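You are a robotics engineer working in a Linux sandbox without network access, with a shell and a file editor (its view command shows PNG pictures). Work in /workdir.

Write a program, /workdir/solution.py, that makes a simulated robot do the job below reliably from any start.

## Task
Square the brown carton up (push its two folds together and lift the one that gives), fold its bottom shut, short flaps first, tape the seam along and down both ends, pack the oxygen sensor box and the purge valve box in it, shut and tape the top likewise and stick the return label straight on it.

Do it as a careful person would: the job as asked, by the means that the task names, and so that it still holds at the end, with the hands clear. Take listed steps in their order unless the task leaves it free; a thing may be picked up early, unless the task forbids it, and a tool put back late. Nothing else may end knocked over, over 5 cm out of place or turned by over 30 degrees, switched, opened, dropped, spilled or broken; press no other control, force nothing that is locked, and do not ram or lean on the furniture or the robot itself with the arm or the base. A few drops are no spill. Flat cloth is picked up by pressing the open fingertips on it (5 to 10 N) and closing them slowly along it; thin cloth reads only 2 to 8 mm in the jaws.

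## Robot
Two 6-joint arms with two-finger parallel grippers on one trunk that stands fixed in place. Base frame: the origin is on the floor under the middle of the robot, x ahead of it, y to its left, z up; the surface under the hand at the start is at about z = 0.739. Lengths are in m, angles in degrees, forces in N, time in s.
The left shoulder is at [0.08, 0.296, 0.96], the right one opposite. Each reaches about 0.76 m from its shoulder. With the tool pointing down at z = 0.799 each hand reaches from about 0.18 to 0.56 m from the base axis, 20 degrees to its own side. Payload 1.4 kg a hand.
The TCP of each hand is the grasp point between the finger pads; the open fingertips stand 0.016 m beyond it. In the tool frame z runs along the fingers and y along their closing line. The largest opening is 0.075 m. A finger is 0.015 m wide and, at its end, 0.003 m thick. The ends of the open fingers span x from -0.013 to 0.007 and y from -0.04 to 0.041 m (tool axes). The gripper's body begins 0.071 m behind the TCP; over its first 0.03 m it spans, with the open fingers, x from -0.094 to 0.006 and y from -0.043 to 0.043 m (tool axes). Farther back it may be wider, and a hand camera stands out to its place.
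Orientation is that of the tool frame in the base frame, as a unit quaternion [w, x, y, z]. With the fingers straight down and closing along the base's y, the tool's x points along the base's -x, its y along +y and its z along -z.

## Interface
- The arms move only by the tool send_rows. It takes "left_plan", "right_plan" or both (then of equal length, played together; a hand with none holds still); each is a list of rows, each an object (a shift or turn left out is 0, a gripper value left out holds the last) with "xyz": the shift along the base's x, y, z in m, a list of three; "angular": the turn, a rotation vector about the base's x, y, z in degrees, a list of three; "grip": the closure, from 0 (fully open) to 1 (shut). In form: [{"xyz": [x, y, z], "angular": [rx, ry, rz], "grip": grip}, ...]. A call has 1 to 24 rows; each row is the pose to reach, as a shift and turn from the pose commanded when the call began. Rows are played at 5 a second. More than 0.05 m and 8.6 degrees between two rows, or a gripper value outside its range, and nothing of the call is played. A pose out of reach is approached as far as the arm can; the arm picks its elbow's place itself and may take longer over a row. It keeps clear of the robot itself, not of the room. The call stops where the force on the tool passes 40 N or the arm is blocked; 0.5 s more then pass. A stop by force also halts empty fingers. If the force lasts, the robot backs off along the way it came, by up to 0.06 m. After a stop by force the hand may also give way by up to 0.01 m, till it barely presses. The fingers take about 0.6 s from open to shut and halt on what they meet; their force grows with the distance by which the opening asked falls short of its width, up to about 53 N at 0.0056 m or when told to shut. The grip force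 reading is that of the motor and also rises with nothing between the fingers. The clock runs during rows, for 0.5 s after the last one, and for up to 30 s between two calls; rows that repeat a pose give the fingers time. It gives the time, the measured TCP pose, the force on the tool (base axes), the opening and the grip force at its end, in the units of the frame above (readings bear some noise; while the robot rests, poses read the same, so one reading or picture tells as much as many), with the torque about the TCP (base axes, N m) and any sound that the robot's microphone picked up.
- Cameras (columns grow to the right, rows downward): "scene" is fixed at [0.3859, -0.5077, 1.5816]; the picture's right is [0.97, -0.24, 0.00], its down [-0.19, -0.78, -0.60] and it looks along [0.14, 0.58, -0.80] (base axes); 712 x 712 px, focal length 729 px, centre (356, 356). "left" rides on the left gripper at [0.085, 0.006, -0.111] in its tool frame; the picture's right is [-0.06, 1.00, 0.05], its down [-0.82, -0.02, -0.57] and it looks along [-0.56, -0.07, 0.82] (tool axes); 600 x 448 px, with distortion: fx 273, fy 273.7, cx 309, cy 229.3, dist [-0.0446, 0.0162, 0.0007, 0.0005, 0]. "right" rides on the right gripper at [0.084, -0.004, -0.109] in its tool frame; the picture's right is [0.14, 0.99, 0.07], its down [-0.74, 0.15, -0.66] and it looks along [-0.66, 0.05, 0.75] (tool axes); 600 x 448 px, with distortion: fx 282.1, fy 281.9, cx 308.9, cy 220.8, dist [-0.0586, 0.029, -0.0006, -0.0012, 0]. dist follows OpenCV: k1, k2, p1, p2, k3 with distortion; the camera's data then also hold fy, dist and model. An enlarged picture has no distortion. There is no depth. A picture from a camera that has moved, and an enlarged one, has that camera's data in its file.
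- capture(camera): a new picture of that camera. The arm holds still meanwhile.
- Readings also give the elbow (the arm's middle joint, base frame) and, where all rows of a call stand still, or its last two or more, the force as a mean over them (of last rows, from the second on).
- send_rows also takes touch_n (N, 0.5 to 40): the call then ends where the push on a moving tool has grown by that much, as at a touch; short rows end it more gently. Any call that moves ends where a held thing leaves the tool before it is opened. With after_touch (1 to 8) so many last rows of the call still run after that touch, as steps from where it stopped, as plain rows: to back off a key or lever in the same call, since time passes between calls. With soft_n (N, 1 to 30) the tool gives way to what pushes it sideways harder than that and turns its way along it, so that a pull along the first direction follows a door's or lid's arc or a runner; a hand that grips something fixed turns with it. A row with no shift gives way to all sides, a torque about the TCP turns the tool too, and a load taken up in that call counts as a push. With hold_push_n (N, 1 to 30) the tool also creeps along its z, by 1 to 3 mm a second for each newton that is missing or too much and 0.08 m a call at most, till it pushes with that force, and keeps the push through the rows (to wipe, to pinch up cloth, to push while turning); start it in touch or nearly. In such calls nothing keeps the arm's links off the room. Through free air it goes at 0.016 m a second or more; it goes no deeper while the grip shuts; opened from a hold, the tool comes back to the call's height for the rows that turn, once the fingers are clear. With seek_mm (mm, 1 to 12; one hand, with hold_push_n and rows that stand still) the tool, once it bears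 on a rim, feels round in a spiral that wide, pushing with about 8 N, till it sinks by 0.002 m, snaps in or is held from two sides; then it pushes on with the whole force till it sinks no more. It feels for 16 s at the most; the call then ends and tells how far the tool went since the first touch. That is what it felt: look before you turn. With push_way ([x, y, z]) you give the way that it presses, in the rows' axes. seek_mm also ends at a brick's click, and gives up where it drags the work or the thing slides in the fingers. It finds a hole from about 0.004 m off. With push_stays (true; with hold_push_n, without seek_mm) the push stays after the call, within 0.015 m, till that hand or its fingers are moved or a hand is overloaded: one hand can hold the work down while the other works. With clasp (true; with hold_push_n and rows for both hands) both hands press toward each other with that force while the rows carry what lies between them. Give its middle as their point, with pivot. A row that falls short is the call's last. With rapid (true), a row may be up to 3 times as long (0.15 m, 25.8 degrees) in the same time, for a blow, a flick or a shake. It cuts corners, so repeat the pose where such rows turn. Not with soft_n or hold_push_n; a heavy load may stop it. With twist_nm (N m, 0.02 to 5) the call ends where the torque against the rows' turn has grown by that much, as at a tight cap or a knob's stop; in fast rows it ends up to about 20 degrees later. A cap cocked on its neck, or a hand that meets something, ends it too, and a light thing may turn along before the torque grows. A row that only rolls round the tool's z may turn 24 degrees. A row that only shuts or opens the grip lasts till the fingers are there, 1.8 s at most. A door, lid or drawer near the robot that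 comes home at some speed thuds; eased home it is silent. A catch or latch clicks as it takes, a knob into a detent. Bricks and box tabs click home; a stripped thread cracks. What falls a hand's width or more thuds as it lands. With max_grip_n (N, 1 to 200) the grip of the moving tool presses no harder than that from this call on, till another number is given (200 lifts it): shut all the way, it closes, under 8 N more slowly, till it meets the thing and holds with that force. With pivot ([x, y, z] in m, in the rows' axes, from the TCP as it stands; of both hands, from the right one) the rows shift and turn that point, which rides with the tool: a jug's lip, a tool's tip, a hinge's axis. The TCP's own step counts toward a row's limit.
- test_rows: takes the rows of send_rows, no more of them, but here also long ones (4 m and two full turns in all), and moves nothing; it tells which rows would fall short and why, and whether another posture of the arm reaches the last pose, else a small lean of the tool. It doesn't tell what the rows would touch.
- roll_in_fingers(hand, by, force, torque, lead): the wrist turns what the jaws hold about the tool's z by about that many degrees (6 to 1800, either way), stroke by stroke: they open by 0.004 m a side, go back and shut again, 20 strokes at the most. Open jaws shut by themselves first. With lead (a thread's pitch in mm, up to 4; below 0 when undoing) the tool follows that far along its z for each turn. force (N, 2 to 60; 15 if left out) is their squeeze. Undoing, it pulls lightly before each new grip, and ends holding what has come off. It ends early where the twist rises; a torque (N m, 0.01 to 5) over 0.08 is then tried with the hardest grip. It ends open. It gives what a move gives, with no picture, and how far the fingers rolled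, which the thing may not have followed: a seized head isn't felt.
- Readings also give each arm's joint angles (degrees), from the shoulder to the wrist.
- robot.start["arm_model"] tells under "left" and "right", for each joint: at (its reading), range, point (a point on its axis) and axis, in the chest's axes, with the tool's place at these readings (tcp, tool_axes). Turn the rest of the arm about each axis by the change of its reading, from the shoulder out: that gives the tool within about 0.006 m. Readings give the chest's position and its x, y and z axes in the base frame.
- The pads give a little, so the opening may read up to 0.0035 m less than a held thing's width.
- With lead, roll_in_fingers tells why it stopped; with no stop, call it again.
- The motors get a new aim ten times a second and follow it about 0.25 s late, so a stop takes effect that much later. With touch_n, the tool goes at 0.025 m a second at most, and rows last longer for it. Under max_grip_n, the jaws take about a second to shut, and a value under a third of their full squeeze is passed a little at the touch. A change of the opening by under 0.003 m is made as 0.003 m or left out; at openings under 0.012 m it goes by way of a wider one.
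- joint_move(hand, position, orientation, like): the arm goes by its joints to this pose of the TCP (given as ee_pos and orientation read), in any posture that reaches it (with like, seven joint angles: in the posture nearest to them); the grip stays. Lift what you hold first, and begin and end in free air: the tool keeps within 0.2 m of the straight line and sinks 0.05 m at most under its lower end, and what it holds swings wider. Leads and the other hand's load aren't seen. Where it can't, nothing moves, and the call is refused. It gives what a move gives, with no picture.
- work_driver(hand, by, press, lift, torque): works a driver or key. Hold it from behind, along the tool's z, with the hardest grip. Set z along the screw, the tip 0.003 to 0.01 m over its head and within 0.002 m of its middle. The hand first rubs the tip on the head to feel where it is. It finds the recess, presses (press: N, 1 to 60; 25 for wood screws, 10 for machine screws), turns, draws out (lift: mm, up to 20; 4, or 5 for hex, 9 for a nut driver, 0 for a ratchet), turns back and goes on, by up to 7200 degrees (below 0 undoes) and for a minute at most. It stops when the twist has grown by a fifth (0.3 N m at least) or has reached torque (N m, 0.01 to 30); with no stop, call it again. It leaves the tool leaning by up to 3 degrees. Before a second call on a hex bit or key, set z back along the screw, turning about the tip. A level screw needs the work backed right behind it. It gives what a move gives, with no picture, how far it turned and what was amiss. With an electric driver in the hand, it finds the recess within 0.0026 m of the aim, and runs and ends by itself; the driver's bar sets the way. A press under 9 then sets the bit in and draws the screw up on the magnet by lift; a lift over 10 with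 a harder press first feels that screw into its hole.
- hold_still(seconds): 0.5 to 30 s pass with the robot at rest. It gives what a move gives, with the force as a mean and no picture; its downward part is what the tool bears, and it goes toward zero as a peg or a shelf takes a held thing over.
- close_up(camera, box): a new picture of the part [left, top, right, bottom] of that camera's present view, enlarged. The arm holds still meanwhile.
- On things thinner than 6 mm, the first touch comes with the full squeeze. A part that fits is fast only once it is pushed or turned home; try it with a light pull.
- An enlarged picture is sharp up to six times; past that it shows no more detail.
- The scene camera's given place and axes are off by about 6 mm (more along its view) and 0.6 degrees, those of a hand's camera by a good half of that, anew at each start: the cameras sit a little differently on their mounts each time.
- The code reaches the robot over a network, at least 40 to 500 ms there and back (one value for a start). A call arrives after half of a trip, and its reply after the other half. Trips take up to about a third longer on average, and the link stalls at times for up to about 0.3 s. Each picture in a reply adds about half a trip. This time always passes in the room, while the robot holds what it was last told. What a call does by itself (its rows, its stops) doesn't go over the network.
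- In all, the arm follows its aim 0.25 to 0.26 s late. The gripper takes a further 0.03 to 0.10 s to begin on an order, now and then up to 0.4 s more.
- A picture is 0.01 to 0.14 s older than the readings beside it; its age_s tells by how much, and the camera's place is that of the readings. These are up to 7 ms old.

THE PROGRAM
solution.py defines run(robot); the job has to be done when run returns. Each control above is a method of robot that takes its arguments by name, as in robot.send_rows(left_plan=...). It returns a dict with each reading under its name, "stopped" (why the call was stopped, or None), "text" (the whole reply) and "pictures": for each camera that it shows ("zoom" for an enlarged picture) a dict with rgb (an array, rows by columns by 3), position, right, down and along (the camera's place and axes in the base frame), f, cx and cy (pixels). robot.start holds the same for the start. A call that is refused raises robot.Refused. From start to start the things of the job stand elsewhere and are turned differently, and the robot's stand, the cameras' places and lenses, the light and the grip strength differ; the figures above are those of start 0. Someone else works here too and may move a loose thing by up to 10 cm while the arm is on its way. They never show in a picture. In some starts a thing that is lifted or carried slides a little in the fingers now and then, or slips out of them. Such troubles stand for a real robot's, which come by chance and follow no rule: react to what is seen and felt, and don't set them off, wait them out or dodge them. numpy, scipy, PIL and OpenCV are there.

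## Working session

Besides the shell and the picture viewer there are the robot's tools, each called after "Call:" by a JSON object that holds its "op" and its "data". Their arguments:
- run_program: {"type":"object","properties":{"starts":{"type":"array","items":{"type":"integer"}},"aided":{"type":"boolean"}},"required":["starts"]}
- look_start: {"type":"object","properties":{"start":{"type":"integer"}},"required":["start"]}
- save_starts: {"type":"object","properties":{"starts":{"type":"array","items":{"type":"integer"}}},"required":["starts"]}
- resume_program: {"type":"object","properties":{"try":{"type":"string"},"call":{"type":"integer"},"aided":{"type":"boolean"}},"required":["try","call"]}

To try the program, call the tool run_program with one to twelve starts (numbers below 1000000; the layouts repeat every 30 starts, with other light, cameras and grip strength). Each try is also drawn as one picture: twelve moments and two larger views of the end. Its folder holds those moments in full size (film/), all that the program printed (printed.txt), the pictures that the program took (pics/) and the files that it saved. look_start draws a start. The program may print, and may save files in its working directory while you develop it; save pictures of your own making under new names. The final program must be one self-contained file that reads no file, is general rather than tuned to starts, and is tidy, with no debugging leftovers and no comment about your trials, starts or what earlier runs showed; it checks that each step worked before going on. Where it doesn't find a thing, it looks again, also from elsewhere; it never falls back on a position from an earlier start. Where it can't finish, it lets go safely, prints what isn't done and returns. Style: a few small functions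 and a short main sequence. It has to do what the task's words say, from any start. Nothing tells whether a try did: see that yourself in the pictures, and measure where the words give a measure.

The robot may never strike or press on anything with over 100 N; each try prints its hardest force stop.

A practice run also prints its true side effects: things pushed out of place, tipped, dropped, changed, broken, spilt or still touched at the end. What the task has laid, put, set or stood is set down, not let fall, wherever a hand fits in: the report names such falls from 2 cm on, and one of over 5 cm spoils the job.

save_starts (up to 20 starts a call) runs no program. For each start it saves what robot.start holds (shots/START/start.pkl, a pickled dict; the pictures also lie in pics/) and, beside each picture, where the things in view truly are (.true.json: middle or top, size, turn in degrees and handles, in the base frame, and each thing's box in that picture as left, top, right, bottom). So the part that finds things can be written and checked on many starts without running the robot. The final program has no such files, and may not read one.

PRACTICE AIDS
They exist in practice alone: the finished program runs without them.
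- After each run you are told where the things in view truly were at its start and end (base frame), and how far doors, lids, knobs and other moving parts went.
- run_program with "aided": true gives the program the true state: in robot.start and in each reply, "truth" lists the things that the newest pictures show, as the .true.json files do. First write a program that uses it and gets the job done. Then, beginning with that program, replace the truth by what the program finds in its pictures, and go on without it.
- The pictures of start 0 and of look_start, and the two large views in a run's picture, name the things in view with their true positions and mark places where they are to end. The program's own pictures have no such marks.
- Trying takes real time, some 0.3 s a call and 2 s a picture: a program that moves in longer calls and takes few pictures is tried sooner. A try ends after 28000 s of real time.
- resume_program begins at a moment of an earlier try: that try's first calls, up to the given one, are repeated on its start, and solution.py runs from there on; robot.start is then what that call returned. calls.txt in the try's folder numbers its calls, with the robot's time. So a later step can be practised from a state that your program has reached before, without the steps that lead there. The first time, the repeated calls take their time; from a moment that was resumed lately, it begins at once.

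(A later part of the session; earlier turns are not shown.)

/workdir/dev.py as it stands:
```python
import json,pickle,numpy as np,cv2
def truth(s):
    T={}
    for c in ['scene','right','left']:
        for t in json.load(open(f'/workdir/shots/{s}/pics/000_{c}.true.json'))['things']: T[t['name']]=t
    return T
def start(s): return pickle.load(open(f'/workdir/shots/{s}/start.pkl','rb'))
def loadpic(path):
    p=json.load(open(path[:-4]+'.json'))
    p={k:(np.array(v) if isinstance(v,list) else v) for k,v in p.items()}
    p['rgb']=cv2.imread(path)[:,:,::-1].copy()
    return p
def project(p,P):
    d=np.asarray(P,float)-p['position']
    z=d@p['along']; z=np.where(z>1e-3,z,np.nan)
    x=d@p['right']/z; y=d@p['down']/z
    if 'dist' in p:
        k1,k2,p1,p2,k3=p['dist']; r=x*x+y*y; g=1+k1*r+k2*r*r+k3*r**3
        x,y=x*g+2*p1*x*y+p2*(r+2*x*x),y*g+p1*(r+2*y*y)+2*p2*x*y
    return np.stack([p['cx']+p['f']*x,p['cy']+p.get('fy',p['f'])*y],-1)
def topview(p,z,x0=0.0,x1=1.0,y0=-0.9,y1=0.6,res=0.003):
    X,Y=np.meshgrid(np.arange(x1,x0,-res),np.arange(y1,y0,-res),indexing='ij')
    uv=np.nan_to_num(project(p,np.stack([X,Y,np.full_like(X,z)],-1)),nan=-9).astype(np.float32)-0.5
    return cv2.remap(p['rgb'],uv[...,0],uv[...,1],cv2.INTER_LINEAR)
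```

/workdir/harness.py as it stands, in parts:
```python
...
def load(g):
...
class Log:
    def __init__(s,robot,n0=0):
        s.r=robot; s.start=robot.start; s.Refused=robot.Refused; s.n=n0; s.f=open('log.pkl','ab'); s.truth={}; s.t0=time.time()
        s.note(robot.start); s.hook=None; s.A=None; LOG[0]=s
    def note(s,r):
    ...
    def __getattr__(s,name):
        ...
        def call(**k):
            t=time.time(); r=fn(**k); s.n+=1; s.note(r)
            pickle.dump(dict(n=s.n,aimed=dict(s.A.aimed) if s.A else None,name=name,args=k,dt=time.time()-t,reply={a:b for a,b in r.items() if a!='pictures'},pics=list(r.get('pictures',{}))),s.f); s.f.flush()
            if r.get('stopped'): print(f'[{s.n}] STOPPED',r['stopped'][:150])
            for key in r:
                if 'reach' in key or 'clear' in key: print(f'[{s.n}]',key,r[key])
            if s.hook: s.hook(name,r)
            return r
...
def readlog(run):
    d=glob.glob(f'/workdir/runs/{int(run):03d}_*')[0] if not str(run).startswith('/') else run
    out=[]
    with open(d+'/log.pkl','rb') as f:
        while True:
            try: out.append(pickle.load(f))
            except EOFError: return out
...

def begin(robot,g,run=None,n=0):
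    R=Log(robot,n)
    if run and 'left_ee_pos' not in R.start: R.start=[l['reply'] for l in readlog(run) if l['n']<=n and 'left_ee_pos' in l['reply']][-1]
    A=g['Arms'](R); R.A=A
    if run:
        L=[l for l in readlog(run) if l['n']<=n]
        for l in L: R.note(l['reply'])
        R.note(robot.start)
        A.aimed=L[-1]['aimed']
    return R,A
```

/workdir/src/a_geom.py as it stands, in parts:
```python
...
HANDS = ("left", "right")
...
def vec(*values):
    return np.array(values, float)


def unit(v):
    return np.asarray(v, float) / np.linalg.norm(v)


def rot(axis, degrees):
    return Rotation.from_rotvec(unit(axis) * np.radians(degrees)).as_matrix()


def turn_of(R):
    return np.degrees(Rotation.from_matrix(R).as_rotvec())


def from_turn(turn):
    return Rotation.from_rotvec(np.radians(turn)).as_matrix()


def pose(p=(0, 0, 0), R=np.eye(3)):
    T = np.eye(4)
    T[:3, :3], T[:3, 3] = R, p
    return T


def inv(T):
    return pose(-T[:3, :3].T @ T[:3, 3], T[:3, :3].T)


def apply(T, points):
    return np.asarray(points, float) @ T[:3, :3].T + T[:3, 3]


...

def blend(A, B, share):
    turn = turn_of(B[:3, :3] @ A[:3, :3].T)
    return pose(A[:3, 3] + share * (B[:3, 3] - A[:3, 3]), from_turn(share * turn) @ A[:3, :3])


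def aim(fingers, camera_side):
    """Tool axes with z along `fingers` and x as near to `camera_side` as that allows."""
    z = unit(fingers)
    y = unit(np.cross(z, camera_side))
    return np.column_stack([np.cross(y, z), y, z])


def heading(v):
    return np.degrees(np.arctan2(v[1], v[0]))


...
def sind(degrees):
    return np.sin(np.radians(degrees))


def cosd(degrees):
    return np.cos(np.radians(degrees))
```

```bash
cd /workdir && cat > src/b_arm.py <<'EOF'


# ---------------------------------------------------------------- kinematics

SIDE = {"left": 1.0, "right": -1.0}
OTHER = {"left": "right", "right": "left"}
SHOULDER_AHEAD, UPPER_ARM, FOREARM, WRIST_LINK = 0.02, 0.264, vec(0.245, 0, 0.06), 0.074
WRIST_TO_TCP = vec(0.044, 0, 0.1663)
FINGER_END = vec(0, 0, 0.016)
TOOL_AT_ZERO = np.column_stack([-Z, Y, X])
JOINT_AXES = (Z, Y, Y, Y, -Z, X)
JOINT_LOW, JOINT_HIGH = vec(-148, -88, 2, -88, -88, -118), vec(173, 118, 175, 88, 88, 118)
LINK_MASSES = ((1, 1.4, (0, 0, 0.13)), (2, 1.0, (0.12, 0, 0.05)), (3, 0.45, (0.06, 0, 0.03)),
               (4, 0.4, (0.03, 0, 0)), (6, 0.65, (-0.03, 0, -0.09)))
JOINT_STIFFNESS = np.radians(vec(78, 78, 78, 10.5, 10.5, 10.5))


def arm_foot(hand):
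    return vec(0.06, 0.3 * SIDE[hand], 0.96)


def link_frames(hand, q):
    """Frames at the six joints and at the TCP; q is counted alike on both arms."""
    frames = [pose(arm_foot(hand))]
    shifts = (0 * X, SHOULDER_AHEAD * X, UPPER_ARM * Z, FOREARM, WRIST_LINK * X, 0 * X)
    for shift, axis, angle in zip(shifts, JOINT_AXES, q - vec(0, 0, 90, 0, 0, 0)):
        frames.append(frames[-1] @ pose(shift, rot(axis, angle)))
    return frames[1:] + [frames[-1] @ pose(TOOL_AT_ZERO @ WRIST_TO_TCP, TOOL_AT_ZERO)]


def tool_pose(hand, q):
    return link_frames(hand, q)[-1]


def solve_joints(hand, T):
    """Joint angles for a tool pose, and the degrees left to the nearest limit (below 0: out of reach)."""
    wrist = apply(T, -WRIST_TO_TCP) - arm_foot(hand)
    yaw = heading(wrist)
    R = rot(Z, -yaw) @ T[:3, :3] @ TOOL_AT_ZERO.T
    pitch = np.degrees(np.arctan2(-R[2, 0], R[0, 0]))
    pitch += 360 * (pitch < -120)
    swing = -np.degrees(np.arcsin(np.clip(R[1, 0], -1, 1)))
    rest = (rot(Y, pitch) @ rot(-Z, swing)).T @ R
    roll = np.degrees(np.arctan2(rest[2, 1], rest[1, 1]))
    out = np.hypot(*wrist[:2]) - SHOULDER_AHEAD - WRIST_LINK * cosd(pitch)
    up = wrist[2] + WRIST_LINK * sind(pitch)
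    span, fore = np.hypot(out, up), np.linalg.norm(FOREARM)
    bend = np.degrees(np.arccos(np.clip((span ** 2 - UPPER_ARM ** 2 - fore ** 2) / (2 * UPPER_ARM * fore), -1, 1)))
    lean = np.degrees(np.arctan2(out, up) - np.arctan2(fore * sind(bend), UPPER_ARM + fore * cosd(bend)))
    elbow = bend + np.degrees(np.arctan2(FOREARM[2], FOREARM[0]))
    q = vec(yaw, lean, elbow, pitch + 90 - lean - elbow, swing, roll)
    stretch = (UPPER_ARM + fore - 0.002 - span) * 500
    return q, min(np.min(q - JOINT_LOW), np.min(JOINT_HIGH - q), stretch)


def within_reach(hand, T):
    """The pose itself, or the nearest one that keeps the joints off their limits."""
    q, spare = solve_joints(hand, T)
    if spare >= 1:
        return T
    low, high = np.maximum(JOINT_LOW + 1.5, vec(-180, -180, 29, -180, -180, -180)), JOINT_HIGH - 1.5

    def miss(joints):
        return difference(tool_pose(hand, joints), T) * vec(1000, 1000, 1000, 0.5, 0.5, 0.5)

    return tool_pose(hand, least_squares(miss, np.clip(q, low + 1, high - 1), bounds=(low, high), xtol=1e-4).x)


def joint_torques(frames, point, force, link=5):
    """What a force at a point of a link does to the joints before it."""
    axes = np.array([F[:3, :3] @ axis for F, axis in zip(frames, JOINT_AXES)])
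    levers = point - np.array([F[:3, 3] for F in frames[:6]])
    return np.sum(np.cross(levers, force) * axes, axis=1) * (np.arange(6) <= link)


def weight_torques(frames):
    return sum(joint_torques(frames, apply(frames[link], at), -9.81 * mass * Z, link) for link, mass, at in LINK_MASSES)


def joint_give(load, way):
    """Degrees by which the links lie off their motors: they sag under load and have some play."""
    return (vec(0.04, 0.045, 0.01, 0.2, 0.25, 0.6) * load + vec(0, 0, 0, 0.08, 0.15, 0.03) * np.tanh(load / 0.05)
            - vec(0.18, 0.04, 0, 0, 0.04, 0.03) * way)


def joint_lag(load, way):
    """Degrees by which friction keeps the motors behind their aim."""
    return way * (vec(0.25, 0.23, 0.48, 0.18, 0.44, 0.4) + vec(0, 0.055, 0, 0.22, 0, 0) * abs(load)) \
        - vec(0, 0.018, 0.008, 0, 0, 0) * load


def read_joints(reply, hand):
    a, s = reply[hand + "_joint angles"], -SIDE[hand]
    return vec(s * a[0], a[1], a[3], a[4], s * (a[5] - 90), s * a[6])


def read_pose(reply, hand):
    w, x, y, z = reply[hand + "_orientation"]
    return pose(reply[hand + "_ee_pos"], Rotation.from_quat([x, y, z, w]).as_matrix())


# -------------------------------------------------------------------- motion

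def too_long(step):
    return np.linalg.norm(step[:3]) > 0.0495 or np.linalg.norm(step[3:]) > 8.55


class Arm:
    """What is known of one arm: its errors, where it is meant to be and what it was told."""

    def __init__(self, hand, reply):
        self.hand, self.zero, self.eye = hand, np.zeros(6), np.eye(4)
        self.way, self.trim, self.push = np.zeros(6), np.zeros(6), np.zeros(3)
        self.told = self.goal = read_pose(reply, hand)
        self.note(reply)

    def note(self, reply):
        self.read = read_pose(reply, self.hand)
        self.force, self.width = np.array(reply[self.hand + "_wrist_force"]), reply[self.hand + "_grip_width"]

    def joints(self):
        """The links' true angles, but for the errors of their zeros."""
        q = solve_joints(self.hand, self.read)[0]
        return q + joint_give(weight_torques(link_frames(self.hand, q)), self.way)

    def at(self):
        return tool_pose(self.hand, self.joints() + self.zero)

    def order_for(self, T, push):
        """The pose to ask for, so that the hand truly gets to T and pushes with that force there."""
        q = solve_joints(self.hand, T)[0]
        frames = link_frames(self.hand, q)
        self.way = np.clip(self.way + (q - solve_joints(self.hand, self.goal)[0]) / 0.12, -1, 1)
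        self.goal, self.push, load = T, push, weight_torques(frames)
        strain = joint_torques(frames, apply(T, FINGER_END), push) / JOINT_STIFFNESS
        motors = q - self.zero - joint_give(load, self.way) + joint_lag(load, self.way) + strain + self.trim
        return within_reach(self.hand, tool_pose(self.hand, motors))


class Arms(dict):
    """Moves the hands through true poses in the base frame."""

    def __init__(self, robot):
        super().__init__({hand: Arm(hand, robot.start) for hand in HANDS})
        self.robot = robot

    def play(self, waiting, grips, options):
        """Sends rows of ordered poses; gives the reason if that was stopped."""
        hands = list(waiting[0])
        while waiting:
            origin = {hand: self[hand].told for hand in hands}
            plans, last = {hand: [] for hand in hands}, {hand: np.zeros(6) for hand in hands}
            while waiting and all(len(plans[hand]) < 24 and np.linalg.norm(last[hand][3:]) < 160 for hand in hands):
                row = {hand: difference(T, origin[hand]) for hand, T in waiting[0].items()}
                if any(too_long(row[hand] - last[hand]) for hand in hands):
                    waiting.insert(0, {hand: blend(self[hand].told, T, 0.5) for hand, T in waiting[0].items()})
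                    continue
                for hand, T in waiting.pop(0).items():
                    self[hand].told, last[hand] = T, row[hand]
                    closure = {"grip": float(grips[hand])} if grips and hand in grips else {}
                    plans[hand].append({"xyz": row[hand][:3].tolist(), "angular": row[hand][3:].tolist(), **closure})
            self.reply = self.robot.send_rows(**{hand + "_plan": rows for hand, rows in plans.items()}, **options)
            for arm in self.values():
                arm.note(self.reply)
            stopped = self.reply["stopped"] or ("out of reach" if "out of reach" in self.reply["text"] else None)
            if stopped:
                for hand in hands:
                    self[hand].told, self[hand].goal, self[hand].push = self[hand].read, self[hand].at(), np.zeros(3)
                return stopped
        return None

    def move(self, speed=0.15, spin=38.0, grips=None, push=None, left=None, right=None, **options):
        """Moves one hand or both through poses, in straight lines and in step with each other."""
        goals = {hand: [goal] if isinstance(goal, np.ndarray) else list(goal)
                 for hand, goal in zip(HANDS, (left, right)) if goal is not None}
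        paths = {hand: [self[hand].goal] for hand in goals}
        for k in range(max(len(goal) for goal in goals.values())):
            legs = {hand: (paths[hand][-1], goal[min(k, len(goal) - 1)]) for hand, goal in goals.items()}
            gaps = [difference(B, A) for A, B in legs.values()]
            seconds = max(max(np.linalg.norm(gap[:3]) / speed, np.linalg.norm(gap[3:]) / spin) for gap in gaps)
            steps = max(1, int(np.ceil(5 * seconds - 1e-6)))
            for hand, (A, B) in legs.items():
                paths[hand] += [blend(A, B, (i + 1) / steps) for i in range(steps)]
        orders = {}
        for hand, path in paths.items():
            forces = np.linspace(self[hand].push, (push or {}).get(hand, np.zeros(3)), len(path))
            orders[hand] = [self[hand].order_for(T, force) for T, force in zip(path[1:], forces[1:])]
        return self.play([dict(zip(orders, row)) for row in zip(*orders.values())], grips, options)

    def swing(self, grips=None, **goals):
        """Goes to poses through free air, turning all joints evenly."""
        ends = {hand: [solve_joints(hand, T)[0] for T in (self[hand].goal, goal)] for hand, goal in goals.items()}
        steps = max(2, int(max(np.abs(b - a).max() for a, b in ends.values()) / 20) + 1)
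        return self.move(0.22, 40, grips, **{
            hand: [tool_pose(hand, a + (b - a) * i / steps) for i in range(1, steps)] + [goals[hand]]
            for hand, (a, b) in ends.items()})

    def grip(self, hand, closure, **options):
        self.play([{hand: self[hand].told}], {hand: closure}, options)
        return self[hand].width
EOF
python3 - <<'EOF'
s=open('/workdir/src/a_geom.py').read()
s=s.replace('''def rot(axis, degrees):
    return Rotation.from_rotvec(unit(axis) * np.radians(degrees)).as_matrix()
''','''def rot(axis, degrees):
    return from_turn(unit(axis) * degrees)
''').replace('''    return Rotation.from_rotvec(np.radians(turn)).as_matrix()
''','''    return cv2.Rodrigues(np.radians(np.asarray(turn, float)))[0]
''').replace('''def blend(A, B, share):''','''def difference(T, origin):
    return np.r_[T[:3, 3] - origin[:3, 3], turn_of(T[:3, :3] @ origin[:3, :3].T)]


def blend(A, B, share):''')
s+='''

def fit(misses, start, spread, scales):
    """Least squares that shrug off outliers, coarse to fine; `spread` tells how far `start` may be off."""
    x, spread = np.array(start, float), np.asarray(spread, float)
    for scale in scales:
        miss = misses(x)
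        slope = np.column_stack([(misses(x + step) - miss) * 1e3 for step in np.diag(spread * 1e-3)])
        weight = 1 / (scale ** 2 + miss ** 2)
        normal = slope.T @ (slope * weight[:, None]) + np.eye(len(x))
        x -= spread * np.linalg.solve(normal, slope.T @ (miss * weight) + (x - start) / spread)
    return x
'''
open('/workdir/src/a_geom.py','w').write(s)
EOF
cat > src/c_camera.py <<'EOF'


# ------------------------------------------------------------------- cameras

class View:
    """A picture from a hand's camera, with the true place from which it was taken."""

    def __init__(self, arms, hand):
        arm, picture = arms[hand], arms.robot.capture(camera=hand)["pictures"][hand]
        self.hand, self.rgb, self.width = hand, np.ascontiguousarray(picture["rgb"], np.uint8), arm.width
        self.lens = np.array([[picture["f"], 0, picture["cx"] - 0.5],
                              [0, picture.get("fy", picture["f"]), picture["cy"] - 0.5], [0, 0, 1]])
        self.distortion = np.array(picture.get("dist", np.zeros(5)), float)
        axes = Rotation.from_matrix(np.column_stack([picture[k] for k in ("right", "down", "along")])).as_matrix()
        self.mount = inv(arm.read) @ pose(picture["position"], axes)
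        self.joints = {name: arms[name].joints() for name in HANDS}
        self.place(arm.zero, arm.eye)

    def place(self, zero, eye):
        self.tool = tool_pose(self.hand, self.joints[self.hand] + zero)
        self.frame = self.tool @ self.mount @ eye
        self.origin = self.frame[:3, 3]
        return self.frame

    def pixels(self, points):
        """Where points show in the picture; far outside of it for those out of view."""
        seen = apply(inv(self.frame), points)
        depth = np.maximum(seen[..., 2], 0.45 * np.linalg.norm(seen, axis=-1) + 1e-9)
        x, y = seen[..., 0] / depth, seen[..., 1] / depth
        (k1, k2, p1, p2, k3), r = self.distortion, x * x + y * y
        gain = 1 + r * (k1 + r * (k2 + r * k3))
        bent = np.stack([x * gain + 2 * p1 * x * y + p2 * (r + 2 * x * x),
                         y * gain + 2 * p2 * x * y + p1 * (r + 2 * y * y)], axis=-1)
        return np.where(seen[..., 2:] > 0, bent * self.lens[[0, 1], [0, 1]] + self.lens[:2, 2], -1e4)

    def bearings(self, pixels):
        """Unit rays through pixels, in the camera's axes."""
        flat = cv2.undistortPoints(np.asarray(pixels, float).reshape(-1, 1, 2), self.lens, self.distortion)[:, 0]
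        rays = np.c_[flat, np.ones(len(flat))]
        return rays / np.linalg.norm(rays, axis=1, keepdims=True)


def features(view):
    """Bearings and descriptors of the marks in a picture, without those on the gripper."""
    grey = cv2.cvtColor(view.rgb, cv2.COLOR_RGB2GRAY)
    gripper = [(0.006, y, z) for z, half in ((0.02, 0.045), (-0.055, 0.068), (-0.1, 0.068)) for y in (-half, half)]
    free = np.full(grey.shape, 255, np.uint8)
    cv2.fillConvexPoly(free, cv2.convexHull(view.pixels(apply(view.tool, gripper)).astype(np.int32)), 0)
    marks, looks = cv2.SIFT_create(1800, contrastThreshold=0.02).detectAndCompute(grey, free)
    if len(marks) < 2:
        return np.tile(Z, (2, 1)), np.zeros((2, 128), np.float32)
    return view.bearings(np.array([mark.pt for mark in marks]) - 0.25), np.sqrt(looks / looks.sum(1, keepdims=True))


def shared_marks(first, second):
    """The bearings, in either picture, of the marks that both show."""
    likeness = first[1] @ second[1].T
    rows, best, mutual = np.arange(len(likeness)), likeness.argmax(1), likeness.argmax(0)
    gap = 1 - likeness[rows, best]
    likeness[rows, best] = 0
    clear = (gap < 0.6 * (1 - likeness.max(1))) & (mutual[best] == rows)
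    a, b = first[0][clear], second[0][best[clear]]
    if len(a) >= 15:
        agree = cv2.findEssentialMat(a[:, :2] / a[:, 2:], b[:, :2] / b[:, 2:], np.eye(3), cv2.USAC_MAGSAC, 0.999, 0.004)[1]
        if agree is not None and agree.sum() >= 15:
            keep = np.flatnonzero(agree)
            keep = keep[np.linspace(0, len(keep) - 1, min(len(keep), 100)).astype(int)]
            return a[keep], b[keep]
    return a[:0], b[:0]


def calibrate(arms, views):
    """Finds the errors of the joints' zeros and the cameras' mounts that make all the views agree."""
    marks = [features(view) for view in views]
    pairs = [(i, j, *shared_marks(marks[i], marks[j])) for i in range(len(views)) for j in range(i)]
    first, second = (np.concatenate([np.full(len(pair[2]), pair[k]) for pair in pairs]) for k in (0, 1))
    rays = [np.concatenate([pair[k] for pair in pairs]) for k in (2, 3)]

    def misses(errors):
        for arm, error in zip(arms.values(), errors.reshape(2, 12)):
            arm.zero, arm.eye = error[:6].copy(), pose(error[6:9], from_turn(error[9:]))
        frames = np.array([view.place(arms[view.hand].zero, arms[view.hand].eye) for view in views])
        a, b = (np.einsum("nij,nj->ni", frames[k, :3, :3], ray) for k, ray in zip((first, second), rays))
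        base = frames[first, :3, 3] - frames[second, :3, 3]
        base /= np.linalg.norm(base, axis=1, keepdims=True)
        planes = np.cross(base, a), np.cross(base, b)
        return 275 * np.sum(planes[0] * b, 1) / np.sqrt(np.sum(planes[0] ** 2 + planes[1] ** 2, 1) + 1e-4)

    spread = np.tile(vec(0.7, 0.7, 0.7, 2, 2, 3, 0.003, 0.003, 0.004, 0.3, 0.3, 0.3), 2)
    errors = fit(misses, np.zeros(24), spread, (30, 15, 8, 4, 2, 1, 0.6, 0.6, 0.6, 0.6))
    left_over = np.median(abs(misses(errors)))
    for arm in arms.values():
        arm.goal = arm.at()
    return left_over
EOF
cat > tmp/design.py <<'EOF'
import sys; sys.path.insert(0,'/workdir')
import harness; harness.load(globals())
rng=np.random.default_rng(1)
MOUNT=pose([0.085,0,-0.11],np.column_stack([Y,vec(-.79,0,-.61),vec(-.61,0,.79)]))
MOUNT[:3,:3]=Rotation.from_matrix(MOUNT[:3,:3]).as_matrix()
def cam(h,q,e): return tool_pose(h,q+e[:6])@MOUNT@pose(e[6:9],from_turn(e[9:]))
S=vec(0.7,0.7,0.7,2,2,3,.003,.003,.004,.3,.3,.3)
def rows(h,q,tcp=False):
    f=(lambda e:tool_pose(h,q+e[:6])) if tcp else (lambda e:cam(h,q,e))
    C=f(np.zeros(12)); J=np.zeros((6,31)); k=12*HANDS.index(h)
    for i in range(12): J[:,k+i]=difference(f(np.eye(12)[i]*S*1e-3),C)*1e3
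    p=C[:3,3]-[.3,0,1]; J[:3,24:27]=np.eye(3); J[3:,27:30]=np.eye(3)*57.3; J[:3,27:30]=np.array([np.cross(a,p) for a in np.eye(3)]).T; J[:3,30]=p
    return J
cands={h:[] for h in HANDS}
for h in HANDS:
    while len(cands[h])<500:
        q=vec(rng.uniform(-55,45),rng.uniform(-25,40),rng.uniform(50,135),rng.uniform(0,82),rng.uniform(-55,55),rng.uniform(-110,110))
        if h=='right': q[0]*=-1
        F=link_frames(h,q); C=F[-1]@MOUNT; pts=np.array([F[-1][:3,3],C[:3,3],F[4][:3,3]])
        if pts[:,2].min()<0.92 or pts[:,0].max()>0.44 or (pts[:,1]*SIDE[h]).min()<0.09 or pts[:,0].min()<0.2 or abs(pts[:,1]).max()>0.55 or np.linalg.norm(pts[:,:2]-arm_foot(h)[:2],axis=1).min()<0.19: continue
        d=C[:3,2]
        if d[2]>-0.5: continue
        hit=C[:3,3]+d*(0.74-C[2,3])/d[2]
        if not(0.42<hit[0]<0.75 and (-0.2<hit[1]<0.25 if h=='left' else -0.5<hit[1]<0.0)): continue
        q=q.round(); J=rows(h,q)/vec(*[.0008]*3,*[.08]*3)[:,None]; cands[h].append((q,J.T@J,hit,pts[0]))
tests=[]
for h in HANDS:
    n=0
    while n<30:
        T=pose([rng.uniform(.3,.55),rng.uniform(-.25,.35)*SIDE[h],rng.uniform(.75,.95)],aim([rng.uniform(-.3,1.5),rng.uniform(-2,.5)*SIDE[h],-1],[-1,rng.uniform(-3,3),0])); q,m=solve_joints(h,T)
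        if m>3: n+=1; J=rows(h,q,True)[:3]; J[:,24:]*=0.0; tests.append(J)
Tt=np.vstack(tests); M=Tt.T@Tt/len(tests)
P=np.diag([1.]*24+[1e-3]*7); N=7
sel={h:list(rng.choice(500,N)) for h in HANDS}
def cost(): return np.sqrt(np.trace(np.linalg.solve(P+sum(cands[h][i][1] for h in HANDS for i in sel[h]),M)))*1000
print(cost())
for it in range(6000):
    h=HANDS[it%2]; k=rng.integers(N); old=sel[h][k]; c=cost(); new=rng.integers(500)
    if new in sel[h]: continue
    sel[h][k]=new
    if cost()>c: sel[h][k]=old
print(cost())
for h in HANDS:
    for q,_,hit,p in sorted([cands[h][i] for i in sel[h]],key=lambda c:c[0][5]): print(h,q,hit.round(2),p.round(2))
EOF
python3 tmp/design.py
```

```text
2.824514318459554
1.2388085170157184
left [  -6.   15.   54.   77.   54. -105.] [ 0.65 -0.09  0.74] [0.42 0.1  1.25]
left [  3.   8. 133.  11.  51. -89.] [0.51 0.11 0.74] [0.39 0.16 0.94]
left [-31.  31.  82.  81. -26.  -7.] [0.5  0.23 0.74] [0.36 0.2  0.94]
left [-25.  32.  68.  81.   9.  42.] [ 0.46 -0.06  0.74] [0.4  0.14 0.96]
left [ 22. -14.  95.  79.   4.  73.] [0.63 0.2  0.74] [0.29 0.42 1.08]
left [-48.  -2.  92.  79. -46.  78.] [0.48 0.15 0.74] [0.36 0.2  1.12]
left [-45. -22. 131.  25. -18.  99.] [ 0.46 -0.16  0.74] [0.36 0.13 1.04]
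right [  20.  -12.   72.   80.   50. -101.] [ 0.72 -0.39  0.74] [ 0.35 -0.36  1.28]
right [ 54. -12. 120.  42.  53. -77.] [ 0.61 -0.03  0.74] [ 0.35 -0.17  1.07]
right [ 17.  28.  75.  80.  -3. -43.] [ 0.47 -0.07  0.74] [ 0.4  -0.22  0.96]
right [-44.  22. 112.  42. -54.  33.] [ 0.58 -0.43  0.74] [ 0.39 -0.41  0.92]
right [-36.  -2. 134.  29. -52.  51.] [ 0.56 -0.36  0.74] [ 0.35 -0.32  0.95]
right [25. 20. 94. 79. 12. 54.] [ 0.43 -0.32  0.74] [ 0.31 -0.18  0.93]
right [ 13.   8.  53.  80. -35. 106.] [ 0.68 -0.05  0.74] [ 0.39 -0.09  1.26]
```

```bash
cd /workdir && cat > src/d_survey.py <<'EOF'


LOOKOUTS = (((-25, 32, 68, 81, 9, 42), (25, 20, 94, 79, 12, 54)),
            ((-45, -22, 131, 25, -18, 99), (13, 8, 53, 80, -35, 106)),
            ((-48, -2, 92, 79, -46, 78), (-36, -2, 134, 29, -52, 51)),
            ((22, -14, 95, 79, 4, 73), (-44, 22, 112, 42, -54, 33)),
            ((-31, 31, 82, 81, -26, -7), (17, 28, 75, 80, -3, -43)),
            ((3, 8, 133, 11, 51, -89), (20, -12, 72, 80, 50, -101)),
            ((0, 15, 54, 77, 54, -105), (54, -12, 120, 42, 53, -77)),
            ((-25, 0, 100, 80, 0, -10), (-15, 0, 100, 80, 0, 10)))


def look_around(arms):
    views = []
    for postures in LOOKOUTS:
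        arms.swing(dict(left=1, right=1), **{hand: tool_pose(hand, vec(*q)) for hand, q in zip(HANDS, postures)})
        views += [View(arms, hand) for hand in HANDS]
    return views
EOF
python3 - <<'EOF'
s=open('/workdir/harness.py').read()
s=s.replace("aimed=dict(s.A.aimed) if s.A else None","arms={h:dict(a.__dict__) for h,a in s.A.items()} if s.A else None,mem=s.mem")
s=s.replace("s.hook=None;","s.hook=None; s.mem={};")
s=s[:s.index("def begin")]+'''def begin(robot,g,run=None,n=0):
    R=Log(robot,n)
    if run:
        L=[l for l in readlog(run) if l['n']<=n]
        assert L[-1]['n']==n
        for l in L: R.note(l['reply']); pickle.dump(l,R.f)
        R.note(robot.start)
        if 'left_ee_pos' not in R.start: R.start=[l['reply'] for l in L if 'left_ee_pos' in l['reply']][-1]
    A=g['Arms'](R); R.A=A
    if run:
        for h in A:
            A[h].__dict__.update(L[-1]['arms'][h]); A[h].note(R.start)
        R.mem=L[-1]['mem']
    return R,A
def mark(R,tag):
    R.hold_still(seconds=0.5); print('MARK',tag,R.n)
'''
s=s.replace("""    d=glob.glob(f'/workdir/runs/{int(run):03d}_*')[0] if not str(run).startswith('/') else run""","""    d=run if str(run).startswith('/') else '/workdir/runs/'+run if isinstance(run,str) else glob.glob(f'/workdir/runs/{int(run):03d}_*')[0]""")
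open('/workdir/harness.py','w').write(s)
EOF
cat > solution.py <<'EOF'
import sys; sys.path.insert(0,'/workdir')
import harness,dev,time,pickle; harness.load(globals()); from harness import state,mark
def run(robot):
    R,A=harness.begin(robot,globals())
    views=look_around(A); t=time.time()
    print('left over',calibrate(A,views),time.time()-t)
    for h,a in A.items(): print(h,a.zero,a.eye[:3,3]*1000,turn_of(a.eye[:3,:3]))
    pickle.dump(([v.__dict__ for v in views],R.truth),open('views.pkl','wb'))
    mark(R,'calibrated'); print('t',A.reply['t'],time.time()-R.t0)
    rng=np.random.default_rng(0); E=[]
    for i in range(10):
        g={h:pose(vec(0.42,0.2*SIDE[h],0.9)+rng.normal(size=3)*(0.02 if i<5 else 0.003),aim([0.3,0,-1],-X)) for h in HANDS}
        A.move(**g); E.append(np.r_[[difference(A[h].at(),g[h])[:3]*1000 for h in HANDS]].ravel())
    print(np.round(E,1))
EOF
```

```text
(no output)
```

Call:
{"op": "run_program", "data": {"starts": [0,7,16], "aided": true}}

```text
start 0: the program ran to its end; ended at 47 s after 35 calls; force stops 0; side effects: none; picture: runs/016_start0/film.png
truly, at the start (base frame, m): brown carton middle [0.465, -0.003, 0.741], turned -92.0 degrees; oxygen sensor box middle [0.473, 0.309, 0.757], turned 55.0 degrees; brown carton inside top [0.42, -0.001, 0.827], turned -92.0 degrees; purge valve box middle [0.351, 0.18, 0.76], turned -25.0 degrees; return label middle [0.58, 0.249, 0.814], turned -88.0 degrees; brown carton front bottom flap middle [0.371, 0.001, 0.741], turned to 0.0 degrees (shut 90.0, open 0.0); brown carton left bottom flap middle [0.376, 0.036, 0.748], turned to 0.0 degrees (shut 90.0, open 0.0); brown carton back bottom flap middle [0.364, -0.168, 0.751], turned to 0.0 degrees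 (shut 90.0, open 0.0); brown carton right bottom flap middle [0.366, -0.204, 0.744], turned to -0.0 degrees (shut 90.0, open 0.0); brown carton left wall middle [0.466, 0.033, 0.748], turned to 2.0 degrees (shut 90.0, open 0.0); brown carton back wall middle [0.458, -0.172, 0.751], turned to 178.0 degrees (shut 90.0, open 0.0); brown carton right wall middle [0.456, -0.208, 0.744], turned to 2.0 degrees (shut 90.0, open 0.0); brown carton left top flap middle [0.556, 0.029, 0.748], turned to 0.0 degrees (shut 90.0, open 0.0); brown carton front top flap middle [0.558, -0.006, 0.741], turned to 0.0 degrees (shut 90.0, open 0.0); brown carton back top flap middle [0.551, -0.176, 0.751], turned to 0.0 degrees (shut 90.0, open 0.0); label feeder middle [0.606, 0.25, 0.776], turned -88.0 degrees
truly, at the end (base frame, m): brown carton middle [0.465, -0.003, 0.741], turned -92.0 degrees; oxygen sensor box middle [0.473, 0.309, 0.757], turned 55.0 degrees; brown carton inside top [0.42, -0.001, 0.827], turned -92.0 degrees; purge valve box middle [0.351, 0.18, 0.76], turned -25.0 degrees; return label middle [0.58, 0.249, 0.814], turned -88.0 degrees; brown carton back wall middle [0.458, -0.172, 0.751], turned to 178.0 degrees (shut 90.0, open 0.0); brown carton right wall middle [0.456, -0.208, 0.744], turned to 2.0 degrees (shut 90.0, open 0.0); brown carton right bottom flap middle [0.366, -0.204, 0.744], turned to -0.0 degrees (shut 90.0, open 0.0); brown carton back bottom flap middle [0.364, -0.168, 0.751], turned to 0.0 degrees (shut 90.0, open 0.0); brown carton right top flap middle [0.546, -0.211, 0.744], turned to -0.0 degrees (shut 90.0, open 0.0); brown carton back top flap middle [0.551, -0.176, 0.751], turned to 0.0 degrees (shut 90.0, open 0.0); brown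 carton left bottom flap middle [0.376, 0.036, 0.748], turned to 0.0 degrees (shut 90.0, open 0.0); brown carton left wall middle [0.466, 0.033, 0.748], turned to 2.0 degrees (shut 90.0, open 0.0); label feeder middle [0.606, 0.25, 0.776], turned -88.0 degrees; brown carton front bottom flap middle [0.371, 0.001, 0.741], turned to 0.0 degrees (shut 90.0, open 0.0); brown carton left top flap middle [0.556, 0.029, 0.748], turned to 0.0 degrees (shut 90.0, open 0.0)
truly, parts that move: brown carton front bottom flap turns from 90 (shut) to 0 (open) degrees: 0 at the start, 0 to 0 on the way, 0 at the end; brown carton left bottom flap turns from 90 (shut) to 0 (open) degrees: 0 at the start, 0 to 0 on the way, 0 at the end; brown carton back bottom flap turns from 90 (shut) to 0 (open) degrees: 0 at the start, 0 to 0 on the way, 0 at the end; brown carton right bottom flap turns from 90 (shut) to 0 (open) degrees: -0 at the start, -0 to -0 on the way, -0 at the end; brown carton left wall turns from 90 (shut) to 0 (open) degrees: 2 at the start, 2 to 2 on the way, 2 at the end; brown carton back wall turns from 90 (shut) to 0 (open) degrees: 178 at the start, 178 to 178 on the way, 178 at the end; brown carton right wall turns from 90 (shut) to 0 (open) degrees: 2 at the start, 2 to 2 on the way, 2 at the end; brown carton left top flap turns from 90 (shut) to 0 (open) degrees: 0 at the start, 0 to 0 on the way, 0 at the end
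left over 0.14938102516872762 2.165306806564331
left [ 0.474  0.305  0.143  0.947 -1.833  1.146] [-3.279 -0.187 -3.172] [-0.291 -0.179  0.006]
right [ 1.232  0.544 -0.257 -1.531 -0.217 -0.296] [-2.15  -4.767 -1.961] [-0.098 -0.101  0.002]
MARK calibrated 25
t 31.9 34.15997648239136
[[-1.8 -0.1 -0.1  0.2 -0.3  0.6]
 [-1.2 -0.7 -0.5  0.6  0.2  1. ]
 [-0.1 -0.2 -0.3 -1.2  0.1 -0.3]
 [-0.5 -0.5  0.3 -0.6 -0.4  0.1]
 [-1.6  0.6  0.1  0.9 -0.4  1.6]
 [ 0.9 -0.1  0.4 -1.2 -0.8 -0.3]
 [ 0.5  0.4  0.7 -0.3 -0.2 -0.4]
 [-0.1  0.3  1.   0.3 -1.2 -0.4]
 [-0.3 -0.4  0.4 -0.7  0.2  0.6]
 [ 0.8  0.3 -1.2 -0.6 -0.2  0.5]]

start 7: the program ran to its end; ended at 49 s after 35 calls; force stops 0; side effects: none; picture: runs/016_start7/film.png
truly, at the start (base frame, m): brown carton middle [0.489, -0.193, 0.751], turned -66.0 degrees; oxygen sensor box middle [0.453, 0.028, 0.768], turned 77.0 degrees; brown carton inside top [0.448, -0.212, 0.838], turned -66.0 degrees; purge valve box middle [0.466, 0.194, 0.771], turned -139.0 degrees; return label middle [0.629, 0.07, 0.825], turned -112.0 degrees; brown carton left bottom flap middle [0.392, -0.198, 0.758], turned to 0.0 degrees (shut 90.0, open 0.0); brown carton front bottom flap middle [0.403, -0.232, 0.751], turned to 0.0 degrees (shut 90.0, open 0.0); brown carton left wall middle [0.474, -0.161, 0.758], turned to 2.0 degrees (shut 90.0, open 0.0); brown carton left top flap middle [0.556, -0.124, 0.758], turned to 0.0 degrees (shut 90.0, open 0.0); brown carton back bottom flap middle [0.473, -0.387, 0.761], turned to 0.0 degrees (shut 90.0, open 0.0); brown carton front top flap middle [0.574, -0.155, 0.751], turned to 0.0 degrees (shut 90.0, open 0.0); brown carton back wall middle [0.558, -0.348, 0.761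], turned to 178.0 degrees (shut 90.0, open 0.0); brown carton right bottom flap middle [0.491, -0.417, 0.754], turned to -0.0 degrees (shut 90.0, open 0.0); brown carton back top flap middle [0.644, -0.31, 0.761], turned to 0.0 degrees (shut 90.0, open 0.0); label feeder middle [0.653, 0.06, 0.787], turned -112.0 degrees
truly, at the end (base frame, m): brown carton middle [0.489, -0.193, 0.751], turned -66.0 degrees; oxygen sensor box middle [0.453, 0.028, 0.768], turned 77.0 degrees; brown carton inside top [0.448, -0.212, 0.838], turned -66.0 degrees; purge valve box middle [0.466, 0.194, 0.771], turned -139.0 degrees; return label middle [0.629, 0.07, 0.825], turned -112.0 degrees; brown carton left bottom flap middle [0.392, -0.198, 0.758], turned to 0.0 degrees (shut 90.0, open 0.0); brown carton left wall middle [0.474, -0.161, 0.758], turned to 2.0 degrees (shut 90.0, open 0.0); brown carton front bottom flap middle [0.403, -0.232, 0.751], turned to 0.0 degrees (shut 90.0, open 0.0); brown carton left top flap middle [0.556, -0.124, 0.758], turned to 0.0 degrees (shut 90.0, open 0.0); brown carton front top flap middle [0.574, -0.155, 0.751], turned to 0.0 degrees (shut 90.0, open 0.0); brown carton back bottom flap middle [0.473, -0.387, 0.761], turned to 0.0 degrees (shut 90.0, open 0.0); brown carton back wall middle [0.558, -0.348, 0.761], turned to 178.0 degrees (shut 90.0, open 0.0); brown carton right bottom flap middle [0.491, -0.417, 0.754], turned to -0.0 degrees (shut 90.0, open 0.0); brown carton back top flap middle [0.644, -0.31, 0.761], turned to 0.0 degrees (shut 90.0, open 0.0); label feeder middle [0.653, 0.06, 0.787], turned -112.0 degrees; red tape gun middle [0.591, -0.555, 0.778], turned -14.0 degrees
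truly, parts that move: brown carton left bottom flap turns from 90 (shut) to 0 (open) degrees: 0 at the start, 0 to 0 on the way, 0 at the end; brown carton front bottom flap turns from 90 (shut) to 0 (open) degrees: 0 at the start, 0 to 0 on the way, 0 at the end; brown carton left wall turns from 90 (shut) to 0 (open) degrees: 2 at the start, 2 to 2 on the way, 2 at the end; brown carton left top flap turns from 90 (shut) to 0 (open) degrees: 0 at the start, 0 to 0 on the way, 0 at the end; brown carton back bottom flap turns from 90 (shut) to 0 (open) degrees: 0 at the start, 0 to 0 on the way, 0 at the end; brown carton front top flap turns from 90 (shut) to 0 (open) degrees: 0 at the start, 0 to 0 on the way, 0 at the end; brown carton back wall turns from 90 (shut) to 0 (open) degrees: 178 at the start, 178 to 178 on the way, 178 at the end; brown carton right bottom flap turns from 90 (shut) to 0 (open) degrees: -0 at the start, -0 to -0 on the way, -0 at the end
left over 0.15852773754702393 1.9213073253631592
left [-2.358  0.125 -0.161 -3.2    0.535 -3.857] [-0.577  0.522 -3.596] [-0.309  0.005 -0.029]
right [-2.186  0.204 -0.13   2.713  1.315  0.36 ] [-2.422 -0.849 -5.955] [-0.464 -0.247 -0.125]
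MARK calibrated 25
t 33.1 33.970563650131226
[[-2.   2.   0.   0.  -0.7 -0.6]
 [-2.1 -0.1  1.1  0.4 -0.4  0.2]
 [-0.6  0.8 -0.1 -1.5 -0.3 -0.7]
 [-0.2 -0.4  1.   1.8  0.2  0.9]
 [-2.1 -0.6  0.7  0.5 -0.2  0.4]
 [ 3.3 -1.2  1.4  0.3 -2.1  1.3]
 [ 0.6 -1.4  1.6  0.8 -1.9  1. ]
 [-0.8  0.5  0.8 -0.2 -1.2 -0.3]
 [-1.6  0.2  0.5 -1.  -0.4 -0.3]
 [ 0.6 -0.4 -0.7 -2.5 -0.4 -0.7]]

start 16: the program ran to its end; ended at 59 s after 35 calls; force stops 0; side effects: none; picture: runs/016_start16/film.png
truly, at the start (base frame, m): brown carton middle [0.414, -0.117, 0.745], turned -79.0 degrees; oxygen sensor box middle [0.334, 0.272, 0.76], turned 105.0 degrees; brown carton inside top [0.37, -0.125, 0.832], turned -79.0 degrees; purge valve box middle [0.339, 0.112, 0.763], turned -79.0 degrees; return label middle [0.539, 0.187, 0.819], turned -70.0 degrees; brown carton left bottom flap middle [0.319, -0.099, 0.752], turned to 0.0 degrees (shut 90.0, open 0.0); brown carton front bottom flap middle [0.322, -0.134, 0.745], turned to 0.0 degrees (shut 90.0, open 0.0); brown carton left wall middle [0.408, -0.082, 0.752], turned to 2.0 degrees (shut 90.0, open 0.0); brown carton left top flap middle [0.496, -0.066, 0.752], turned to 0.0 degrees (shut 90.0, open 0.0); brown carton back bottom flap middle [0.353, -0.301, 0.755], turned to 0.0 degrees (shut 90.0, open 0.0); brown carton front top flap middle [0.506, -0.099, 0.745], turned to 0.0 degrees (shut 90.0, open 0.0); label feeder middle [0.563, 0.196, 0.781], turned -70.0 degrees; brown carton back wall middle [0.446, -0.284, 0.755], turned to 178.0 degrees (shut 90.0, open 0.0); brown carton right bottom flap middle [0.364, -0.335, 0.748], turned to -0.0 degrees (shut 90.0, open 0.0); brown carton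 right wall middle [0.452, -0.318, 0.748], turned to 2.0 degrees (shut 90.0, open 0.0); brown carton back top flap middle [0.538, -0.266, 0.755], turned to 0.0 degrees (shut 90.0, open 0.0)
truly, at the end (base frame, m): brown carton middle [0.414, -0.117, 0.745], turned -79.0 degrees; oxygen sensor box middle [0.334, 0.272, 0.76], turned 105.0 degrees; brown carton inside top [0.37, -0.125, 0.832], turned -79.0 degrees; purge valve box middle [0.339, 0.112, 0.763], turned -79.0 degrees; return label middle [0.539, 0.187, 0.819], turned -70.0 degrees; brown carton back wall middle [0.446, -0.284, 0.755], turned to 178.0 degrees (shut 90.0, open 0.0); brown carton back bottom flap middle [0.353, -0.301, 0.755], turned to 0.0 degrees (shut 90.0, open 0.0); label feeder middle [0.563, 0.196, 0.781], turned -70.0 degrees; brown carton right wall middle [0.452, -0.318, 0.748], turned to 2.0 degrees (shut 90.0, open 0.0); brown carton left wall middle [0.408, -0.082, 0.752], turned to 2.0 degrees (shut 90.0, open 0.0); brown carton front bottom flap middle [0.322, -0.134, 0.745], turned to 0.0 degrees (shut 90.0, open 0.0); brown carton back top flap middle [0.538, -0.266, 0.755], turned to 0.0 degrees (shut 90.0, open 0.0); brown carton right bottom flap middle [0.364, -0.335, 0.748], turned to -0.0 degrees (shut 90.0, open 0.0); brown carton left bottom flap middle [0.319, -0.099, 0.752], turned to 0.0 degrees (shut 90.0, open 0.0); brown carton front top flap middle [0.506, -0.099, 0.745], turned to 0.0 degrees (shut 90.0, open 0.0); brown carton right top flap middle [0.541, -0.301, 0.748], turned to -0.0 degrees (shut 90.0, open 0.0)
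truly, parts that move: brown carton left bottom flap turns from 90 (shut) to 0 (open) degrees: 0 at the start, 0 to 0 on the way, 0 at the end; brown carton front bottom flap turns from 90 (shut) to 0 (open) degrees: 0 at the start, 0 to 0 on the way, 0 at the end; brown carton left wall turns from 90 (shut) to 0 (open) degrees: 2 at the start, 2 to 2 on the way, 2 at the end; brown carton left top flap turns from 90 (shut) to 0 (open) degrees: 0 at the start, 0 to 0 on the way, 0 at the end; brown carton back bottom flap turns from 90 (shut) to 0 (open) degrees: 0 at the start, 0 to 0 on the way, 0 at the end; brown carton front top flap turns from 90 (shut) to 0 (open) degrees: 0 at the start, 0 to 0 on the way, 0 at the end; brown carton back wall turns from 90 (shut) to 0 (open) degrees: 178 at the start, 178 to 178 on the way, 178 at the end; brown carton right bottom flap turns from 90 (shut) to 0 (open) degrees: -0 at the start, -0 to -0 on the way, -0 at the end
left over 0.13310368869458267 2.2693135738372803
left [ 0.289  0.121  0.301 -0.645 -0.516  0.948] [-2.416 -1.375 -4.085] [ 0.251 -0.01   0.072]
right [ 0.417 -0.122  0.581 -1.827 -0.774 -4.62 ] [-1.791  1.133 -1.485] [-0.211  0.106  0.053]
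MARK calibrated 25
t 39.7 38.56604480743408
[[-1.6 -0.1  0.4 -1.9 -0.2  0.2]
 [-2.6  0.4 -0.   0.4  0.5  1.4]
 [-0.6  0.8 -0.7 -1.9  0.4 -0.8]
 [-1.4 -0.1 -0.9 -0.5  0.5  0.1]
 [-1.2  0.8 -0.6  0.5 -0.4  2.1]
 [ 1.8 -0.4  0.9 -2.4 -0.4 -0.1]
 [-0.2  0.9 -0.4  0.1  0.7  0.4]
 [-1.6  0.1  0.   2.4 -0.5 -0.4]
 [-1.6  0.5 -0.9 -0.7  1.8  0.5]
 [ 1.5  1.1 -1.2 -1.4 -0.  -0.2]]
```

```bash
cd /workdir && cat >> dev.py <<'EOF'
def views(run,g,name='views.pkl'):
    vs,T=pickle.load(open(f'/workdir/runs/{run}/{name}','rb')); out=[]
    for d in vs:
        v=g['View'].__new__(g['View']); v.__dict__.update(d); out.append(v)
    return out,T
def tile(ims,cols,path='/workdir/tmp/s.png',w=None):
    if w: ims=[cv2.resize(i,(w,int(i.shape[0]*w/i.shape[1])),interpolation=cv2.INTER_AREA) for i in ims]
    H=max(i.shape[0] for i in ims); W=max(i.shape[1] for i in ims); S=np.zeros((H*((len(ims)+cols-1)//cols),W*min(cols,len(ims)),3),np.uint8)
    for k,i in enumerate(ims): S[H*(k//cols):H*(k//cols)+i.shape[0],W*(k%cols):W*(k%cols)+i.shape[1]]=i if i.ndim==3 else i[...,None]
    cv2.imwrite(path,S[:,:,::-1])
def line(im,px,col=(0,255,0),closed=False):
    px=np.asarray(px); 
    if closed: px=np.r_[px,px[:1]]
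    for a,b in zip(px,px[1:]):
        if abs(np.r_[a,b]).max()<5000: cv2.line(im,tuple((a*16).astype(int)),tuple((b*16).astype(int)),col,1,cv2.LINE_AA,4)
EOF
cat > tmp/t.py <<'EOF'
import sys; sys.path.insert(0,'/workdir')
import harness,dev; harness.load(globals())
ims=[]
for run in ('016_start0','016_start7','016_start16'):
    V,T=dev.views(run,globals())
    for h in HANDS:
        vs=[v for v in V if v.hand==h]; v=vs[0]; im=np.max([u.rgb for u in vs],0)
        P=np.array([[0.006,0,0.016],[0.006,0,0],[0.006,0,-0.02]])
        a=v.pixels(apply(v.tool,P)); v.frame=v.tool@v.mount; b=v.pixels(apply(v.tool,P))
        o=a[0].astype(int)-[25,15]; c=cv2.resize(im[o[1]:o[1]+60,o[0]:o[0]+50],None,fx=5,fy=5,interpolation=cv2.INTER_CUBIC)
        for p in a: cv2.circle(c,tuple(((p-o+.5)*5).astype(int)),3,(0,255,0),-1)
        for p in b: cv2.circle(c,tuple(((p-o+.5)*5).astype(int)),3,(255,0,0),-1)
        ims.append(c)
dev.tile(ims,6)
EOF
python3 tmp/t.py
```

```text
(no output)
```

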